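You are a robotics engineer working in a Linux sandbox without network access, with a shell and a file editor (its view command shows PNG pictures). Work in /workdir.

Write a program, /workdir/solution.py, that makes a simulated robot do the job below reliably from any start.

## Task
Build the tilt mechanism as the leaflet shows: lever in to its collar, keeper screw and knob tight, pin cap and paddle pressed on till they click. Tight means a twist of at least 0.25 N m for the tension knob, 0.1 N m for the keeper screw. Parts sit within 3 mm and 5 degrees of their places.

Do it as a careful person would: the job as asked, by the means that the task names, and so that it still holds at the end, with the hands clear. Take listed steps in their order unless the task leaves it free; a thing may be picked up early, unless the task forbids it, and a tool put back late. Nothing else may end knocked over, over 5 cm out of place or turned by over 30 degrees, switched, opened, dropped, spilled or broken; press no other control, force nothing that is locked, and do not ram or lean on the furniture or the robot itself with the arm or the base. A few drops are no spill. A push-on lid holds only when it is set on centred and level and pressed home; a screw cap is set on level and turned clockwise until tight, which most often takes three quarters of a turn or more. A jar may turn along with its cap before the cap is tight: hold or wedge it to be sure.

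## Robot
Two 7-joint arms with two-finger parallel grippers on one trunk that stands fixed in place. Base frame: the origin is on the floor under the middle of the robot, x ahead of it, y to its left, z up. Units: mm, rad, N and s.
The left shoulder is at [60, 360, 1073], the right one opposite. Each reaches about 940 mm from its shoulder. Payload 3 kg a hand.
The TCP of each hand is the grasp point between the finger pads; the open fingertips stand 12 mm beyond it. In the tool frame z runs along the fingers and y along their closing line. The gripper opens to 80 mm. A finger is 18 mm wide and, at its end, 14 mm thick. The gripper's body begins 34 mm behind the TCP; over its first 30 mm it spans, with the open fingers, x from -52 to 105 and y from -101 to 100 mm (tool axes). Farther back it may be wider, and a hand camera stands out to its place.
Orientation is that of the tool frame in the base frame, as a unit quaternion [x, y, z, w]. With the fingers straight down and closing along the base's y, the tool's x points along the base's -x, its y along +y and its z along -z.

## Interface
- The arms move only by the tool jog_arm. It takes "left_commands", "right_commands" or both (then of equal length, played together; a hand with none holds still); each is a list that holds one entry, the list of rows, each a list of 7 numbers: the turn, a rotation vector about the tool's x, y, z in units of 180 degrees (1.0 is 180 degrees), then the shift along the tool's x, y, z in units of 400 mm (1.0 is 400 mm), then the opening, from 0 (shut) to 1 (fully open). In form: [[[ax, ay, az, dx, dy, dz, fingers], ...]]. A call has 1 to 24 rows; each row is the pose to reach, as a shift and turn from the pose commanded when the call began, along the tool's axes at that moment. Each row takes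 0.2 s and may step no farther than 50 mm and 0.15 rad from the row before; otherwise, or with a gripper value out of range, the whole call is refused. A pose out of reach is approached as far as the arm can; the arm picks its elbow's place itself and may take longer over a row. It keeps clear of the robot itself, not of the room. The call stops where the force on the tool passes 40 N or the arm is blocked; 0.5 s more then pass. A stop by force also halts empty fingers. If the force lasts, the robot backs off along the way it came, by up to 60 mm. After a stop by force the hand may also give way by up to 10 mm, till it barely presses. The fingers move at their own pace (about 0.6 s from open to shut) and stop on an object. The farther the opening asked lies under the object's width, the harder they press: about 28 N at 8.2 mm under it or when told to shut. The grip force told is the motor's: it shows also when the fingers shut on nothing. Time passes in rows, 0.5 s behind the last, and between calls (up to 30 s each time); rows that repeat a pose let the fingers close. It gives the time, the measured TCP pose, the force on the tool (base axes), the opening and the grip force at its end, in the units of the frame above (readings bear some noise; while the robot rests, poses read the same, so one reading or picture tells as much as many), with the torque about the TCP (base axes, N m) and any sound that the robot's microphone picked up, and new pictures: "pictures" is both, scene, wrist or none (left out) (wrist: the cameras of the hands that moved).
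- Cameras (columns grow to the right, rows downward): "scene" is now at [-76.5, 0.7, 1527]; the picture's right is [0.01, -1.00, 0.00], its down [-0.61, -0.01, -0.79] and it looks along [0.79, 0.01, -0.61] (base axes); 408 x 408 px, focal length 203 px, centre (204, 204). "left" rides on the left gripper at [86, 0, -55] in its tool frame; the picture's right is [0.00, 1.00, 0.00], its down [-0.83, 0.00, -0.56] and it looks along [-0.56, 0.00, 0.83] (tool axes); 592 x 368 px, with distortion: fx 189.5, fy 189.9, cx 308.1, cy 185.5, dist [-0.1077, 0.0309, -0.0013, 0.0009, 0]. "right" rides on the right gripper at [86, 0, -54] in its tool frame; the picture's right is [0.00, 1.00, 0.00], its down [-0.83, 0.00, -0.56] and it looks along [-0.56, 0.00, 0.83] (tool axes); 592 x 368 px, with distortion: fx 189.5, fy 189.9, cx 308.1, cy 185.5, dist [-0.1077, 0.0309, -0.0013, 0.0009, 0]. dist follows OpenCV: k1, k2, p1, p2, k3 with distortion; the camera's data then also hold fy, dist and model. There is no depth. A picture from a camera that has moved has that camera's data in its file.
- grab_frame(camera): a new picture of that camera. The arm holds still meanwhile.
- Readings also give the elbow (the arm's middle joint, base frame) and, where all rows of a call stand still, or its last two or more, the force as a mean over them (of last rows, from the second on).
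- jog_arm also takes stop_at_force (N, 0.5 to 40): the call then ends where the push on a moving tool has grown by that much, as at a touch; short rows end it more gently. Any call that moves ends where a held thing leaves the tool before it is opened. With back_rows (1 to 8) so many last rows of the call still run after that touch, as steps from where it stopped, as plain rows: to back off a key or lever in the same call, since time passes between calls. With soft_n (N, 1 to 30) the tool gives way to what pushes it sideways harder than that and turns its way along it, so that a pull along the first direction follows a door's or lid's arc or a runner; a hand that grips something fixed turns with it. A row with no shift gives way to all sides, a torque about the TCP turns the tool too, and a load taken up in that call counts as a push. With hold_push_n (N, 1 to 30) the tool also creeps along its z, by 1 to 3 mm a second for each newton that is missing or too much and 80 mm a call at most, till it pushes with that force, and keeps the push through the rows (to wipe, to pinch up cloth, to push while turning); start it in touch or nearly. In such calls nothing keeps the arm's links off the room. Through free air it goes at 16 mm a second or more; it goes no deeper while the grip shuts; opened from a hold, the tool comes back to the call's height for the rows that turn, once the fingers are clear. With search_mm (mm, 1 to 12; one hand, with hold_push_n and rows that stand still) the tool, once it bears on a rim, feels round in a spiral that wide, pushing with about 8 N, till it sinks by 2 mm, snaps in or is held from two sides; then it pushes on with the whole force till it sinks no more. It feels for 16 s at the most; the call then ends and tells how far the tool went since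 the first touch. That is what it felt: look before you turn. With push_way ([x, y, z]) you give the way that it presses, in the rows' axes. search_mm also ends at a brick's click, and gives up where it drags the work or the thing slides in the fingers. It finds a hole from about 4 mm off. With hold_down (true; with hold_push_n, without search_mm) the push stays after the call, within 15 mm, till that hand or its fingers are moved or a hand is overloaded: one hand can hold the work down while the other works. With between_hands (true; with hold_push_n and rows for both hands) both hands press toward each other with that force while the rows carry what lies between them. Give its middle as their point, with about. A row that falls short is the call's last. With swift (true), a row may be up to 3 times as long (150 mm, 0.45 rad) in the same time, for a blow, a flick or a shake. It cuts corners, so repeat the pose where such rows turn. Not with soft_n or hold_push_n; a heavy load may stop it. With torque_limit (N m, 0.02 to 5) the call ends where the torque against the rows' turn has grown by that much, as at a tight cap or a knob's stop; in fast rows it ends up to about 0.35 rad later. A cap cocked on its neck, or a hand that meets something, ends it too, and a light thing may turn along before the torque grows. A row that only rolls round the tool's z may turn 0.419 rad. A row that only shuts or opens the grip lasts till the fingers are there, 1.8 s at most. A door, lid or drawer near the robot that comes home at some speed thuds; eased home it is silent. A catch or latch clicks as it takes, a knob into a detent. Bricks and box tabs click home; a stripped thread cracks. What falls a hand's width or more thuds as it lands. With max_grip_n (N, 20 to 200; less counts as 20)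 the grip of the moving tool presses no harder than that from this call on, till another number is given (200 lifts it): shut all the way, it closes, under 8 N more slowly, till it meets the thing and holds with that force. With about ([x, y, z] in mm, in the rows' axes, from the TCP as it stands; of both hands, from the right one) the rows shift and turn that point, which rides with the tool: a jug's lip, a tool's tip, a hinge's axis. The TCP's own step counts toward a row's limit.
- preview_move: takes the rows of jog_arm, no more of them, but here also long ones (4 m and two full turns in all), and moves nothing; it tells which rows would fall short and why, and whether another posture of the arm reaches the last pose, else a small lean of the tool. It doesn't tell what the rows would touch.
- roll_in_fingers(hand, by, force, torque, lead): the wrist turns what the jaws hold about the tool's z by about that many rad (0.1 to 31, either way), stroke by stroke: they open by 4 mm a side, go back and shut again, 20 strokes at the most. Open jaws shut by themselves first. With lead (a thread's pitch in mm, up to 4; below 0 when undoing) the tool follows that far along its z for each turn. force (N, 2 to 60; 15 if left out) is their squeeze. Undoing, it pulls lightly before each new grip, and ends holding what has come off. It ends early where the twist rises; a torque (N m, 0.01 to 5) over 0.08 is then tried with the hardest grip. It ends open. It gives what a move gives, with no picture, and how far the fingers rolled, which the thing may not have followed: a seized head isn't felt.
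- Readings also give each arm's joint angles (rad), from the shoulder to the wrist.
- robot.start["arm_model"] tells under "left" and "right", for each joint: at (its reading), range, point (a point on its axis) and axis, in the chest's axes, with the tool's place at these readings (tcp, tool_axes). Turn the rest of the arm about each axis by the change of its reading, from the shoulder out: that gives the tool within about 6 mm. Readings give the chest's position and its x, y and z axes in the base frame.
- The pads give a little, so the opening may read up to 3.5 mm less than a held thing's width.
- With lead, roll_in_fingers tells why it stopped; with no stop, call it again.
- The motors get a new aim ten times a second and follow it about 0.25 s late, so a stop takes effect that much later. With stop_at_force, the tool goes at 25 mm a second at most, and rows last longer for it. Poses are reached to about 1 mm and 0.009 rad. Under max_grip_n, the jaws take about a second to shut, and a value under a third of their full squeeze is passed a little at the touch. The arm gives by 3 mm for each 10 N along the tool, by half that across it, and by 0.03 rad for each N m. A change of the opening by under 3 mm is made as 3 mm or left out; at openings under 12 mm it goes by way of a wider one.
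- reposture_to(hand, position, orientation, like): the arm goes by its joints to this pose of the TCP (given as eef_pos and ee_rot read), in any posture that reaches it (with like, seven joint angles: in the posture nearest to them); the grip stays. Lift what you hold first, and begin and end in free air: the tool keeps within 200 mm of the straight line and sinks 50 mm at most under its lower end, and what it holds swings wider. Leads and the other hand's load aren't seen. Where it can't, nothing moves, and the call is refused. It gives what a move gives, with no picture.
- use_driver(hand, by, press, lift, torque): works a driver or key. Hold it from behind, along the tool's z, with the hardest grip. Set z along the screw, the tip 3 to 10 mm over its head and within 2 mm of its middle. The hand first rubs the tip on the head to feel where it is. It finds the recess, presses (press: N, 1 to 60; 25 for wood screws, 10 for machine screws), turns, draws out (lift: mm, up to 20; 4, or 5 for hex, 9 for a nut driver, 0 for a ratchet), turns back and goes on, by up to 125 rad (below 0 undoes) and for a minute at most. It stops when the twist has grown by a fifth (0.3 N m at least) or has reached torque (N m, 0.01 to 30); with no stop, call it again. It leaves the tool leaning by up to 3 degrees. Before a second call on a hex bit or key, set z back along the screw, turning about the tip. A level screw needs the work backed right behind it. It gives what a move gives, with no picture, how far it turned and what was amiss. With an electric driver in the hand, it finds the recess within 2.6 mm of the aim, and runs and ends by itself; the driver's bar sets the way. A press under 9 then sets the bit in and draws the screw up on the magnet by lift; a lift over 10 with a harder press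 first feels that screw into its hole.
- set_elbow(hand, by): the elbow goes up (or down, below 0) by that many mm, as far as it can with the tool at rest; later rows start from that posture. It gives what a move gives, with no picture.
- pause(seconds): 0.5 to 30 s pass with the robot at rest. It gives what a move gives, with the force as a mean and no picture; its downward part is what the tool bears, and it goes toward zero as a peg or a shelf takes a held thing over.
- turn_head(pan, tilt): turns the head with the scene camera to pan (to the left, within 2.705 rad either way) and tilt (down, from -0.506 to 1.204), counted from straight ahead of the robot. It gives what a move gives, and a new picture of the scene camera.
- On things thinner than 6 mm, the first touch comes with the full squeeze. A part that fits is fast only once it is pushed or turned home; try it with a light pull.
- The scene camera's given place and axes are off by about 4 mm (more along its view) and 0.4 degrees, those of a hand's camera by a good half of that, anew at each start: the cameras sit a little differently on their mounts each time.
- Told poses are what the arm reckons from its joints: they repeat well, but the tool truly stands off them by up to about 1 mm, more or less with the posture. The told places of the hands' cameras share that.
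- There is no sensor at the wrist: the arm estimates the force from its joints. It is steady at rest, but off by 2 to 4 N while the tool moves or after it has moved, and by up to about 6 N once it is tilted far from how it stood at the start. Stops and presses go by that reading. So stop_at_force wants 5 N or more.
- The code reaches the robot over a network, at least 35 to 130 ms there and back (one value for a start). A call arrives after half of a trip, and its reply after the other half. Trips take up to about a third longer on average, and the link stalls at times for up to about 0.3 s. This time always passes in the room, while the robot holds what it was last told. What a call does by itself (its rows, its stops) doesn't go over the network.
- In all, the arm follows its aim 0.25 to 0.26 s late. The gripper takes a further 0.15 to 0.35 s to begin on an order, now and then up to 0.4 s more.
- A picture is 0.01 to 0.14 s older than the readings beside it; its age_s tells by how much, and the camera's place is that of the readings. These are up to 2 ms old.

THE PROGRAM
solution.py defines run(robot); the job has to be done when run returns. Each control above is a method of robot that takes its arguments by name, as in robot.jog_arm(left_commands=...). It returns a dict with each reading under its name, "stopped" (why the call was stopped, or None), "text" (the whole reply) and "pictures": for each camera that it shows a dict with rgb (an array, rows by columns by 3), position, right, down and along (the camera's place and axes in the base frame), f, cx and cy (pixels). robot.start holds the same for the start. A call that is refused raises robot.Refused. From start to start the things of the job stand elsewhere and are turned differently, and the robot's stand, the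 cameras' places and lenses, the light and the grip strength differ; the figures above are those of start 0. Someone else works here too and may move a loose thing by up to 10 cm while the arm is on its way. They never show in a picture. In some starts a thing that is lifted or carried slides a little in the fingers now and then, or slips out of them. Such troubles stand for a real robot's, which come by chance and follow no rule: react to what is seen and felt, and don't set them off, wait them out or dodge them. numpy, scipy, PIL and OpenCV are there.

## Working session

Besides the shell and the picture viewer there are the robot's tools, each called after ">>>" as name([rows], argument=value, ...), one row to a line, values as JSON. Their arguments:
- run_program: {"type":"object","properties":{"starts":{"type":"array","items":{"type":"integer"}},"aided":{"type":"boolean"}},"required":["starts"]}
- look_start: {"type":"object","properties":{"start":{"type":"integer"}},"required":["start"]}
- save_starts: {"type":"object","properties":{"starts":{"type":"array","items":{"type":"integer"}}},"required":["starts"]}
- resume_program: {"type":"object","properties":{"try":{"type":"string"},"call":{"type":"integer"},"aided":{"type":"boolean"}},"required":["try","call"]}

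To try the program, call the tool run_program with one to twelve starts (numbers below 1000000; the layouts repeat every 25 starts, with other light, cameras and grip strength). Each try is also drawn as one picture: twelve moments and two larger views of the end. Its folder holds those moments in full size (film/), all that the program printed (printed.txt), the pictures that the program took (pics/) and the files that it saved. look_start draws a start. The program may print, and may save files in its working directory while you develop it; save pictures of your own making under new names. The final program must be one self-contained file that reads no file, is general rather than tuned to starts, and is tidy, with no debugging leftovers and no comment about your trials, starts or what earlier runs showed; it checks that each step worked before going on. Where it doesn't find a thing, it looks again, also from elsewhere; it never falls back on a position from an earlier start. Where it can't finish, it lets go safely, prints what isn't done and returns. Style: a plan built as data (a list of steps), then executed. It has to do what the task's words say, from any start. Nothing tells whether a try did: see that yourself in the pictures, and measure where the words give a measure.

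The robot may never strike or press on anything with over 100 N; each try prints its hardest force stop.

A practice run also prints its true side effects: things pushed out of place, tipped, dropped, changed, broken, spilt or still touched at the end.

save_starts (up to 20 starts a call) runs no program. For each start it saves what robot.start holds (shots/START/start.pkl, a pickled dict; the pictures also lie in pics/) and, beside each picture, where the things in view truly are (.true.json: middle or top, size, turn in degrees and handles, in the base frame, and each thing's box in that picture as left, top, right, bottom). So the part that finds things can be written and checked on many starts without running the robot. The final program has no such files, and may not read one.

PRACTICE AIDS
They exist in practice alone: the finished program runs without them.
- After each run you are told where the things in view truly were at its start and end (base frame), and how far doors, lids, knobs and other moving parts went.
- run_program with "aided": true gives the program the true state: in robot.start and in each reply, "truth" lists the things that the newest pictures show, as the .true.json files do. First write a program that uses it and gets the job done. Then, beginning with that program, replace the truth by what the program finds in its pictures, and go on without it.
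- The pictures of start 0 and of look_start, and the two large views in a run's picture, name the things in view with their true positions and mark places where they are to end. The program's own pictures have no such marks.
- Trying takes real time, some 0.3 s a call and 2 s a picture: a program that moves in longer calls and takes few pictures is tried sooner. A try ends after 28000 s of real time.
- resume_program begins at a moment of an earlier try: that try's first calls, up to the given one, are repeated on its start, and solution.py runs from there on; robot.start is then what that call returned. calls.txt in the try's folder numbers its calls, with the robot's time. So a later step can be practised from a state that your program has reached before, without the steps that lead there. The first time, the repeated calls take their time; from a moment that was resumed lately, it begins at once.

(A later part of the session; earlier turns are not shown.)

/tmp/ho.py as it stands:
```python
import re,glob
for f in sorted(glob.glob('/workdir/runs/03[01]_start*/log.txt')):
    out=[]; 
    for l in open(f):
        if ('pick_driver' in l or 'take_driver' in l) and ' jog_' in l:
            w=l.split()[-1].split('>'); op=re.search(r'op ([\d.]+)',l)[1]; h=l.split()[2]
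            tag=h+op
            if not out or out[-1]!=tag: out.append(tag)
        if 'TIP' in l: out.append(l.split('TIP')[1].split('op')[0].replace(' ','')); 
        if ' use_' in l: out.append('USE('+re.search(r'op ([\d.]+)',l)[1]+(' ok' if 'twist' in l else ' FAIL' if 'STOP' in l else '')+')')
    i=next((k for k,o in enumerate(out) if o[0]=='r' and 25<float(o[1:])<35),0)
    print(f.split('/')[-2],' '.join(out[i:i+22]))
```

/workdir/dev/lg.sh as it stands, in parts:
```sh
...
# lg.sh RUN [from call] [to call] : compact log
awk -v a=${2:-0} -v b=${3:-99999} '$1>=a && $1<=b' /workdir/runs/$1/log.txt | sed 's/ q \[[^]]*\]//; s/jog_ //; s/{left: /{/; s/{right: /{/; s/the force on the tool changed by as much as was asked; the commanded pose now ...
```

```bash
cd /workdir; sed -i 's/03\[01\]/03[0-9]/' /tmp/ho.py; cat /tmp/ho.py | head -20; for s in 2 5 16 17 19 4 13 18; do echo == $s; awk '/STEP 14/{f=1} /STEP 15/{f=0} f' runs/032_start$s/log.txt | grep -E "TIP|use_|FIT take_aim|FIT fit_plate|drive_screw>feel|drive_screw$" | cut -c1-210 | sed 's/{hand: left, by: 60, press: 10, lift: 4, torque: 0.3}//; s/ q \[[^]]*\]//; s/STOP:stopped in row/ST/' | awk '/TIP/{t=1} t' | head -9; done
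```

```text
import re,glob
for f in sorted(glob.glob('/workdir/runs/03[0-9]_start*/log.txt')):
    out=[]; 
    for l in open(f):
        if ('pick_driver' in l or 'take_driver' in l) and ' jog_' in l:
            w=l.split()[-1].split('>'); op=re.search(r'op ([\d.]+)',l)[1]; h=l.split()[2]
            tag=h+op
            if not out or out[-1]!=tag: out.append(tag)
        if 'TIP' in l: out.append(l.split('TIP')[1].split('op')[0].replace(' ','')); 
        if ' use_' in l: out.append('USE('+re.search(r'op ([\d.]+)',l)[1]+(' ok' if 'twist' in l else ' FAIL' if 'STOP' in l else '')+')')
    i=next((k for k,o in enumerate(out) if o[0]=='r' and 25<float(o[1:])<35),0)
    print(f.split('/')[-2],' '.join(out[i:i+22]))
== 2
 401  964.4   TIP [1.0, -0.8, 179.3] op 29.0
 403  969.4 l jog_ {left: 1} p [618.3, 121.2, 1022.6] z [-0.0, 0.0, -1.0] F [-1.1, 1.1, -1.8] op 29.0   drive_screw
 404  969.4   FIT fit_plate plate shots [404] sup 0.55 n 555 moved [-1.5, 1.6, -1.5] turned [0.0, -0.0, 0.0] err[-0.2, 1.0, -1.4] dyaw -0.1 tilt 0
 405  971.2 l jog_ {left: 5, saf: 6} p [617.9, 120.9, 1008.1] z [-0.0, 0.0, -1.0] F [0.8, 1.2, -1.0] op 29.0   drive_screw>feel
 406  971.2   FIT fit_plate plate shots [406] sup 0.57 n 555 moved [-0.2, 0.0, -1.3] turned [-0.0, 0.0, -0.0] err[-0.4, 1.0, -1.3] dyaw -0.1 tilt 0
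 407  972.6 l jog_ {left: 3, saf: 6} p [618.1, 121.9, 1002.3] z [-0.0, 0.0, -1.0] F [0.3, 0.0, -0.5] op 29.0   drive_screw>feel
 408 1028.4 l use_  p [615.3, 119.8, 996.9] z [-0.02, 0.01, -1.0] F [0.6, 1.5, -2.9] op 29.0  ['turned: 9.46'] drive
 409 1073.9 l use_  p [615.0, 120.9, 994.9] z [-0.03, 0.02, -1.0] F [-0.3, 0.2, -3.1] op 29.0  ['turned: 7.575'] dri
 410 1126.4 l use_  p [615.3, 121.6, 993.8] z [-0.05, 0.01, -1.0] F [-0.7, 0.2, -3.5] op 29.0  ['turned: 15.935'] dr
== 5
 457 1050.4   TIP [-2.2, 2.0, 180.7] op 28.8
 459 1055.2 l jog_ {left: 1} p [612.9, 14.5, 1024.4] z [0.0, -0.0, -1.0] F [0.7, -2.3, 1.1] op 28.8   drive_screw
 460 1055.2   FIT fit_plate plate shots [460] sup 0.57 n 596 moved [-0.6, 1.5, -1.6] turned [-0.0, -0.0, 0.2] err[0.5, 2.1, -1.5] dyaw 0.3 tilt 0
 461 1056.9 l jog_ {left: 5, saf: 6} p [612.6, 15.2, 1010.2] z [0.0, -0.0, -1.0] F [-0.4, -1.7, 1.6] op 28.8   drive_screw>feel
 462 1056.9   FIT fit_plate plate shots [462] sup 0.61 n 557 moved [0.7, -0.2, -1.1] turned [-0.0, -0.0, 0.1] err[1.2, 1.9, -1.0] dyaw 0.4 tilt 0
 463 1058.1 l jog_ {left: 3, saf: 6} p [613.3, 15.9, 1003.0] z [-0.0, -0.0, -1.0] F [-0.7, -1.6, 1.5] op 28.8   drive_screw>feel
 464 1116.4 l use_  p [613.7, 15.0, 997.5] z [0.01, 0.01, -1.0] F [-1.4, -1.7, -0.3] op 28.8  ['turned: 11.205'] dri
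 465 1164.6 l use_  p [612.2, 16.8, 995.1] z [-0.01, 0.0, -1.0] F [0.7, -0.5, 0.8] op 28.8  ['turned: 11.676'] drive
 466 1211.0 l use_  p [614.2, 15.3, 994.2] z [-0.03, 0.02, -1.0] F [-0.3, -1.2, -1.0] op 28.8  ['turned: 12.025'] dr
== 16
 431 1031.5   TIP [1.8, 0.5, 181.1] op 28.7
 433 1036.5 l jog_ {left: 1} p [612.3, 35.2, 1024.2] z [0.0, -0.0, -1.0] F [-0.5, 0.7, 1.6] op 28.7   drive_screw
 434 1036.5   FIT fit_plate plate shots [434] sup 0.42 n 596 moved [-1.5, -0.5, -1.1] turned [-0.0, 0.0, -0.0] err[-1.0, 0.2, -1.0] dyaw -0.0 tilt 0
 435 1038.3 l jog_ {left: 5, saf: 6} p [612.2, 34.4, 1009.2] z [0.0, -0.0, -1.0] F [0.3, 0.5, 2.7] op 28.7   drive_screw>feel
 436 1038.3   FIT fit_plate plate shots [436] sup 0.42 n 558 moved [0.0, -0.2, -1.3] turned [-0.0, 0.0, -0.0] err[-1.0, 0.1, -1.2] dyaw -0.1 tilt 0
 437 1039.5 l jog_ {left: 2, saf: 6} p [611.2, 35.6, 1003.8] z [0.0, -0.0, -1.0] F [0.1, -0.2, 2.2] op 28.7   drive_screw>feel
 438 1097.4 l use_  p [608.6, 36.4, 997.6] z [-0.02, 0.01, -1.0] F [0.7, -0.3, 0.0] op 28.7  ['turned: 13.579'] driv
 439 1146.6 l use_  p [607.4, 34.2, 997.3] z [-0.01, 0.03, -1.0] F [0.9, -1.6, 0.8] op 28.7  ['turned: 8.762'] drive
 440 1193.4 l use_  p [609.3, 36.2, 994.1] z [-0.04, 0.02, -1.0] F [-0.2, 1.1, -0.5] op 28.7  ['turned: 11.659'] dri
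== 17
 444 1009.0   TIP [1.0, 2.2, 181.0] op 29.0
 446 1013.6 l jog_ {left: 1} p [611.2, 11.4, 1024.2] z [-0.0, -0.0, -1.0] F [0.5, 1.7, -2.1] op 29.0   drive_screw
 447 1013.6   FIT fit_plate plate shots [447] sup 0.58 n 580 moved [0.2, -0.3, -1.3] turned [0.0, 0.0, 0.1] err[-0.0, 0.1, -1.3] dyaw 0.3 tilt 0
 448 1015.3 l jog_ {left: 5, saf: 6} p [611.1, 11.5, 1009.3] z [-0.0, -0.0, -1.0] F [-0.3, 0.8, 0.5] op 29.0   drive_screw>feel
 449 1015.3   FIT fit_plate plate shots [449] sup 0.59 n 584 moved [-0.2, 0.4, -1.2] turned [-0.0, -0.0, -0.0] err[-0.3, 0.4, -1.2] dyaw 0.3 tilt 0
 450 1016.3 l jog_ {left: 2, saf: 6} p [611.0, 11.1, 1004.2] z [-0.0, -0.0, -1.0] F [0.6, 1.0, -0.6] op 29.0   drive_screw>feel
 451 1080.7 l use_  p [610.0, 15.0, 997.4] z [-0.0, 0.02, -1.0] F [1.5, 1.0, -3.4] op 29.0  ['turned: 16.738'] drive
 452 1129.3 l use_  p [608.4, 14.5, 994.2] z [-0.03, 0.03, -1.0] F [0.0, 0.2, -1.8] op 29.0  ['turned: 15.9'] drive_
 453 1151.3 l use_  p [609.4, 12.8, 988.2] z [-0.05, 0.02, -1.0] F [0.4, 1.5, 0.9] op 29.0 STOP:the twist has grown 
== 19
 536 1232.7   TIP [2.8, 0.5, 181.3] op 28.9
 538 1237.3 l jog_ {left: 1} p [612.0, 122.3, 1024.2] z [0.01, -0.0, -1.0] F [-0.2, 0.0, -1.3] op 28.9   drive_screw
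 539 1237.3   FIT fit_plate plate shots [539] sup 0.62 n 595 moved [-1.3, -0.7, -1.1] turned [-0.0, -0.0, -0.2] err[-0.0, 0.4, -1.0] dyaw 0.2 tilt 0
 540 1239.0 l jog_ {left: 5, saf: 6} p [608.2, 121.8, 1010.2] z [0.01, -0.0, -1.0] F [0.1, 0.7, -1.8] op 28.9   drive_screw>feel
 541 1239.0   FIT fit_plate plate shots [541] sup 0.64 n 550 moved [0.1, -0.0, -1.0] turned [-0.0, -0.0, -0.1] err[0.0, 0.4, -0.9] dyaw 0.1 tilt 0
 542 1240.2 l jog_ {left: 3, saf: 6} p [609.5, 123.1, 1003.9] z [0.01, -0.0, -1.0] F [0.1, 1.0, -0.5] op 28.9   drive_screw>feel
 543 1299.0 l use_  p [606.0, 122.7, 997.8] z [-0.02, 0.01, -1.0] F [0.3, 0.9, -0.4] op 28.9  ['turned: 6.336'] driv
 544 1351.9 l use_  p [606.8, 122.5, 996.6] z [-0.02, 0.04, -1.0] F [0.6, -0.6, -1.2] op 28.9  ['turned: 13.212'] dr
 545 1406.9 l use_  p [605.4, 123.0, 993.9] z [-0.04, 0.03, -1.0] F [0.4, -0.2, -0.8] op 28.9  ['turned: 15.935'] dr
== 4
 503 1197.2   TIP [0.8, -0.2, 179.6] op 29.1
 505 1202.1 l jog_ {left: 1} p [617.1, 122.3, 1023.1] z [-0.0, -0.0, -1.0] F [0.6, -0.2, 0.0] op 29.1   drive_screw
 506 1202.1   FIT fit_plate plate shots [506] sup 0.51 n 547 moved [-1.8, 0.3, -1.4] turned [-0.0, 0.0, -0.1] err[-0.3, 0.1, -1.3] dyaw 0.1 tilt 0
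 507 1203.9 l jog_ {left: 5, saf: 6} p [616.6, 123.0, 1008.7] z [-0.0, -0.0, -1.0] F [0.1, -0.7, 0.8] op 29.1   drive_screw>feel
 508 1203.9   FIT fit_plate plate shots [508] sup 0.55 n 541 moved [-0.2, -0.0, -1.3] turned [-0.0, 0.0, -0.1] err[-0.5, 0.1, -1.2] dyaw -0.0 tilt 0
 509 1205.3 l jog_ {left: 3, saf: 6} p [615.6, 123.9, 1001.7] z [-0.0, -0.0, -1.0] F [0.0, 0.0, 0.2] op 29.1   drive_screw>feel
 510 1262.6 l use_  p [613.6, 122.1, 995.4] z [0.01, 0.01, -1.0] F [-0.6, -0.2, 7.1] op 29.1 STOP:the bit has found n
 511 1264.1 l jog_ {left: 10, saf: 5} p [614.0, 123.0, 996.1] z [0.01, 0.01, -1.0] F [0.7, -0.8, 2.7] op 29.1 ST 5 (left hand): the force on the tool chan
 512 1266.7 l jog_ {left: 10} p [614.6, 122.7, 1025.2] z [0.01, 0.02, -1.0] F [0.7, -0.7, -1.2] op 29.1   drive_screw
== 13
 487 1116.5   TIP [-4.0, 2.0, 183.3] op 28.8
 489 1121.2 l jog_ {left: 1} p [602.0, 23.2, 1027.9] z [0.0, 0.0, -1.0] F [-0.6, 0.2, -0.6] op 19.6   drive_screw
 490 1121.2   FIT fit_plate plate shots [490] sup 0.61 n 575 moved [-0.6, 0.8, -2.0] turned [0.0, 0.0, 0.5] err[-0.9, 1.0, -1.9] dyaw -0.1 tilt 0
 491 1123.2 l jog_ {left: 6, saf: 6} p [601.9, 23.7, 1012.4] z [-0.0, 0.0, -1.0] F [-1.1, -1.0, 2.3] op 19.6   drive_screw>feel
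 492 1123.2   FIT fit_plate plate shots [492] sup 0.61 n 561 moved [0.5, -0.1, -1.0] turned [0.0, 0.0, 0.1] err[-0.4, 0.8, -1.0] dyaw 0.0 tilt 0
 493 1124.6 l jog_ {left: 3, saf: 6} p [603.0, 22.6, 1006.0] z [-0.0, -0.0, -1.0] F [-1.9, 1.2, 2.4] op 19.6   drive_screw>feel
 494 1187.2 l use_  p [597.6, 24.9, 1004.8] z [0.01, -0.02, -1.0] F [-0.7, -0.2, 1.6] op 19.6 STOP:the bit has found 
 495 1188.8 l jog_ {left: 10, saf: 5} p [597.3, 25.1, 1003.5] z [0.01, -0.02, -1.0] F [-1.0, 1.1, 2.4] op 19.6 ST 5 (left hand): the force on the tool ch
 496 1191.4 l jog_ {left: 10} p [597.4, 25.5, 1033.6] z [0.01, -0.02, -1.0] F [0.3, 0.3, 0.4] op 19.6   drive_screw
== 18
 564 1263.0   TIP [-0.2, 6.0, 180.6] op 29.0
 566 1267.7 l jog_ {left: 1} p [604.8, 17.0, 1024.6] z [-0.0, 0.0, -1.0] F [-0.2, -1.0, 0.6] op 29.0   drive_screw
 567 1267.7   FIT fit_plate plate shots [567] sup 0.54 n 577 moved [0.6, 0.2, -1.2] turned [-0.0, -0.0, -0.2] err[0.1, 0.3, -1.2] dyaw -0.4 tilt 0
 568 1269.6 l jog_ {left: 6, saf: 6} p [605.5, 17.0, 1009.2] z [-0.0, 0.0, -1.0] F [0.9, -0.9, 0.5] op 29.0   drive_screw>feel
 569 1269.6   FIT fit_plate plate shots [569] sup 0.55 n 568 moved [-0.2, 0.1, -1.0] turned [-0.0, -0.0, -0.0] err[-0.1, 0.4, -1.0] dyaw -0.4 tilt 0
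 570 1270.7 l jog_ {left: 2, saf: 6} p [605.6, 18.0, 1003.3] z [-0.0, 0.0, -1.0] F [-0.3, 0.2, -0.3] op 29.0   drive_screw>feel
 571 1338.8 l use_  p [600.5, 15.9, 992.2] z [0.01, 0.02, -1.0] F [0.3, -1.3, -0.8] op 28.8 STOP:the bit has found no
 572 1341.2 l jog_ {left: 10, saf: 5} p [599.9, 15.6, 986.9] z [0.01, 0.02, -1.0] F [0.5, -0.7, 2.8] op 28.8 ST 9 (left hand): the force on the tool chan
 573 1343.8 l jog_ {left: 10} p [600.5, 16.2, 1016.4] z [0.01, 0.02, -1.0] F [-2.4, -1.2, -0.6] op 28.8   drive_screw
```

```bash
cd /workdir; short(){ sed 's/ q \[[^]]*\]//; s/STOP:stopped in row \([0-9]*\) ([a-z]* hand): /ST\1 /; s/the force on the tool changed by as much as was asked; the commanded pose now lies on the row.s line, as far along as the tool got/touch/; s/mount>bring>//; s/ jog_//' | cut -c1-${1:-190}; }; declare -f short > dev/short.sh; echo == 15; awk '/STEP 10 /{f=1} f' runs/032_start15/log.txt | grep -E "FIT|insert|INSERT|SEAT|LOAD|PICK" | short | awk '/PICK lever/{g=1} g' | head -26; echo == 12; awk '/STEP 3 /{f=1} /STEP 4 /{f=0} f' runs/032_start12/log.txt | grep -E "PICK|pick|CONFIRM" | short | head -24;  grep -E "PICK pin|FIT refit pin" runs/032_start{12,14,8,4}/log.txt | short | head -8
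```

```text
== 15
 308  739.1   PICK lever right grip 0 w 8 lean 15 cost 0.7 to [655.3, 113.3, 801.1]
 312  745.7   FIT refit lever shots [312] sup 0.61 n 149 moved [0.9, 0.9, -0.0] turned [0.0, -0.0, -0.6] err[0.0, 0.7, -0.3] tilt 90
 318  757.8 r LOOK mount>insert>insert>take_aim
 318  757.8   FIT check_load lever shots [318] sup 0.54 n 93 moved [0.0, 0.2, 0.1] turned [-0.1, -0.0, 0.1] err[1.2, 1.3, -0.0] tilt 90
 318  757.8   FIT check_load lever shots [318] sup 0.38 n 96 moved [-0.1, -0.0, 0.1] turned [-0.0, 0.0, -0.1] err[2.2, 0.9, -2.8] tilt 90
 318  757.8   FIT check_load lever shots [318] sup 0.32 n 97 moved [0.0, 0.0, 0.0] turned [-0.1, -0.0, 0.2] err[3.4, 0.7, -5.7] tilt 90
 318  757.8   FIT check_load lever shots [318] sup 0.29 n 102 moved [0.0, 0.0, 0.0] turned [-0.1, -0.0, 0.2] err[4.6, 0.5, -8.5] tilt 90
 318  757.8   LOAD lever moved [-0.2, 0.3, 0.0] err[1.2, 1.3, -0.0] tilt 90
 318  757.8   FIT fit_plate plate shots [318] sup 0.47 n 196 moved [0.6, -0.8, -0.8] turned [-0.0, 0.0, -0.4] err[0.9, -0.2, -0.7] dyaw 0.2 tilt 0
 319  758.7 r {right: 1, saf: 6} p [615.5, -88.3, 807.4] z [0.38, -0.07, -0.92] F [-0.5, -0.2, 0.0] op 7.3   mount>insert>insert>feel
 320  761.1 r {right: 24, saf: 6} p [617.5, -75.4, 807.3] z [0.38, -0.07, -0.92] F [-0.5, -0.5, -0.7] op 7.3 ST9 touch  mount>insert>insert>feel
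 321  761.9 r {right: 1} p [617.4, -79.3, 807.9] z [0.38, -0.07, -0.92] F [-0.6, -0.6, -0.9] op 7.3   mount>insert>insert
 322  763.8 r {right: 24, saf: 9} p [618.0, -75.6, 806.5] z [0.38, -0.07, -0.92] F [-0.4, -0.4, -1.2] op 7.3 ST7 touch  mount>insert>insert>feel
 323  764.6 r {right: 1} p [616.9, -79.3, 806.9] z [0.38, -0.07, -0.92] F [-0.7, 0.0, -0.6] op 7.3   mount>insert>insert
 324  766.5 r {right: 24, saf: 9} p [619.0, -75.5, 807.1] z [0.38, -0.07, -0.92] F [-0.6, 0.6, -0.3] op 7.3 ST7 touch  mount>insert>insert>feel
 325  767.3 r {right: 1} p [617.9, -79.2, 807.2] z [0.38, -0.07, -0.92] F [-0.7, 0.3, 0.0] op 7.3   mount>insert>insert
 326  769.5 r {right: 24, saf: 9} p [617.1, -75.1, 807.1] z [0.38, -0.07, -0.92] F [-1.5, -0.8, 0.2] op 7.3 ST8 touch  mount>insert>insert>feel
 327  770.3 r {right: 1} p [616.0, -78.8, 807.9] z [0.38, -0.07, -0.92] F [-0.9, -0.4, 0.1] op 7.3   mount>insert>insert
 328  772.2 r {right: 24, saf: 9} p [618.2, -75.3, 805.9] z [0.38, -0.07, -0.92] F [-1.3, -0.6, 0.8] op 7.3 ST7 touch  mount>insert>insert>feel
 329  773.0 r {right: 1} p [616.6, -79.2, 805.9] z [0.38, -0.07, -0.92] F [-1.1, 0.1, 1.3] op 7.3   mount>insert>insert
 330  775.1 r {right: 24, saf: 9} p [617.6, -75.1, 808.2] z [0.38, -0.07, -0.92] F [-0.7, -0.4, 0.7] op 7.3 ST8 touch  mount>insert>insert>feel
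 331  775.9 r {right: 1} p [616.9, -79.3, 808.6] z [0.38, -0.07, -0.92] F [-0.6, -0.4, 0.8] op 7.3   mount>insert>insert
 332  778.0 r {right: 24, saf: 9} p [619.6, -75.2, 805.9] z [0.38, -0.07, -0.92] F [-0.8, -0.9, 0.5] op 7.3 ST8 touch  mount>insert>insert>feel
 333  778.8 r {right: 1} p [618.3, -79.1, 806.6] z [0.38, -0.07, -0.92] F [-0.1, 0.3, 0.3] op 7.3   mount>insert>insert
 334  781.0 r {right: 24, saf: 9} p [616.1, -74.2, 808.1] z [0.38, -0.07, -0.92] F [-1.3, -0.4, -0.3] op 7.3 ST8 touch  mount>insert>insert>feel
 335  781.7 r {right: 1} p [615.5, -78.6, 808.5] z [0.38, -0.07, -0.92] F [-0.6, 1.4, -1.5] op 7.3   mount>insert>insert
== 12
  83  176.9   CONFIRM stop True err[0.2, -1.0, 0.0] tilt 0 z [-0.0, 0.0, 1.0]
  83  176.9   PICK stop left grip 0 w 22 lean 0 cost 1.3 to [669.1, 107.2, 770.1]
  84  179.4 l {left: 3} p [829.3, 443.0, 813.0] z [-0.0, 0.0, -1.0] F [2.0, 1.1, 3.0] op 34.1   fetch>pick>pick>travel>fingers
  85  180.5 l {left: 2, saf: np.float64(13.638730755495907)} p [823.5, 439.8, 814.2] z [-0.0, -0.0, -1.0] F [1.9, 2.0, 1.4] op 34.1   fetch>pick>pick>travel>follow
  86  181.4 l {left: 1} p [820.8, 438.8, 814.1] z [-0.0, -0.0, -1.0] F [1.6, 1.6, 2.9] op 34.1   fetch>pick>pick>travel>follow
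  87  181.4 l LOOK fetch>pick>pick
  88  184.2 l {left: 10, saf: 6} p [820.3, 437.9, 771.9] z [-0.0, -0.0, -1.0] F [-0.3, 1.3, 1.7] op 34.1   fetch>pick>pick>feel
  89  185.6 l {left: 4, saf: 6} p [820.3, 437.9, 764.2] z [-0.0, -0.0, -1.0] F [1.1, 1.6, 1.8] op 34.1   fetch>pick>pick>feel
  90  187.7 l {left: 3} p [820.3, 437.8, 764.3] z [-0.0, -0.0, -1.0] F [1.2, 1.7, 1.8] op 19.6 ST3 the held thing left the tool; the commanded pose is now the measured one  fetch>pick>pick>f
  91  188.9 l {left: 3} p [820.3, 437.8, 764.3] z [-0.0, -0.0, -1.0] F [1.1, 1.6, 1.9] op 34.2   fetch>pick>pick>fingers
  92  191.4 l {left: 10, saf: 12} p [820.2, 437.7, 814.9] z [-0.0, -0.0, -1.0] F [0.2, 2.5, 1.3] op 34.2   fetch>pick>pick>feel
  92  191.4 TROUBLE the left hand did not get hold of the stop fetch>pick>pick
 100  207.8   CONFIRM stop True err[0.2, -0.6, 0.0] tilt 0 z [0.0, -0.0, 1.0]
 100  207.8   PICK stop left grip 0 w 22 lean 0 cost 1.5 to [669.2, 106.9, 770.1]
 101  210.1 l {left: 3} p [828.9, 441.4, 812.7] z [-0.0, 0.0, -1.0] F [1.3, 2.7, 2.9] op 33.7   fetch>pick>pick>travel>fingers
 102  212.9 l {left: 11, saf: np.float64(13.919092324679026)} p [820.8, 438.9, 814.4] z [-0.0, 0.0, -1.0] F [1.2, 2.4, 1.4] op 33.7   fetch>pick>pick>travel>follow
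 103  212.9 l LOOK fetch>pick>pick
 104  215.6 l {left: 10, saf: 6} p [821.0, 438.0, 771.9] z [-0.0, 0.0, -1.0] F [1.8, 2.2, 2.8] op 33.7   fetch>pick>pick>feel
 105  217.0 l {left: 4, saf: 6} p [820.9, 438.1, 763.8] z [-0.0, 0.0, -1.0] F [0.1, 1.3, 3.0] op 33.7   fetch>pick>pick>feel
 106  218.8 l {left: 3} p [820.9, 438.1, 763.7] z [-0.0, 0.0, -1.0] F [0.2, 0.9, 3.0] op 18.3 ST3 the held thing left the tool; the commanded pose is now the measured one  fetch>pick>pick>fi
 107  220.3 l {left: 3} p [820.9, 438.1, 763.6] z [-0.0, 0.0, -1.0] F [0.2, 1.0, 3.0] op 34.3   fetch>pick>pick>fingers
 108  222.9 l {left: 10, saf: 12} p [820.6, 438.2, 813.3] z [-0.0, 0.0, -1.0] F [0.7, 1.5, 1.0] op 34.3   fetch>pick>pick>feel
 108  222.9 TROUBLE the left hand did not get hold of the stop fetch>pick>pick
 116  238.8   CONFIRM stop True err[0.0, -0.8, 0.0] tilt 0 z [-0.0, 0.0, 1.0]
runs/032_start12/log.txt: 165  328.8   PICK pin left grip 170 w 16 lean 15 cost 10.5 to [630.3, 523.6, 743.8]
runs/032_start12/log.txt: 168  337.7   FIT refit pin shots [168] sup 0.65 n 88 moved [0.4, -0.6, 0.0] turned [0.0, -0.0, -0.2] err[0.1, -1.7, -0.3] tilt 90
runs/032_start12/log.txt: 176  350.7   PICK pin left grip 170 w 16 lean 15 cost 10.5 to [630.3, 523.6, 743.8]
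runs/032_start12/log.txt: 179  359.4   FIT refit pin shots [179] sup 0.66 n 88 moved [0.4, -0.9, 0.0] turned [0.0, -0.0, -0.2] err[0.1, -1.8, -0.5] tilt 90
runs/032_start12/log.txt: 187  372.5   PICK pin left grip 170 w 16 lean 15 cost 10.5 to [630.3, 523.6, 743.8]
runs/032_start12/log.txt: 190  381.1   FIT refit pin shots [190] sup 0.67 n 88 moved [0.2, -0.9, 0.0] turned [0.0, -0.0, -0.3] err[-0.1, -2.0, -0.5] tilt 90
runs/032_start12/log.txt: 198  394.2   PICK pin left grip 170 w 16 lean 15 cost 10.5 to [630.3, 523.6, 743.8]
runs/032_start12/log.txt: 201  403.3   FIT refit pin shots [201] sup 0.64 n 88 moved [0.4, -0.9, 0.0] turned [0.0, -0.0, -0.1] err[-0.1, -2.0, -0.4] tilt 90
```

```bash
cd /workdir && wc -l src/*.py
```

```text
   244 src/a_geometry.py
   123 src/b_models.py
   146 src/b_parts.py
   184 src/c_camera.py
   202 src/c_camera2.py
   214 src/d_hand.py
   181 src/e_bench.py
   206 src/f_sight.py
   256 src/g_moves.py
   430 src/h_steps.py
  2186 total
```

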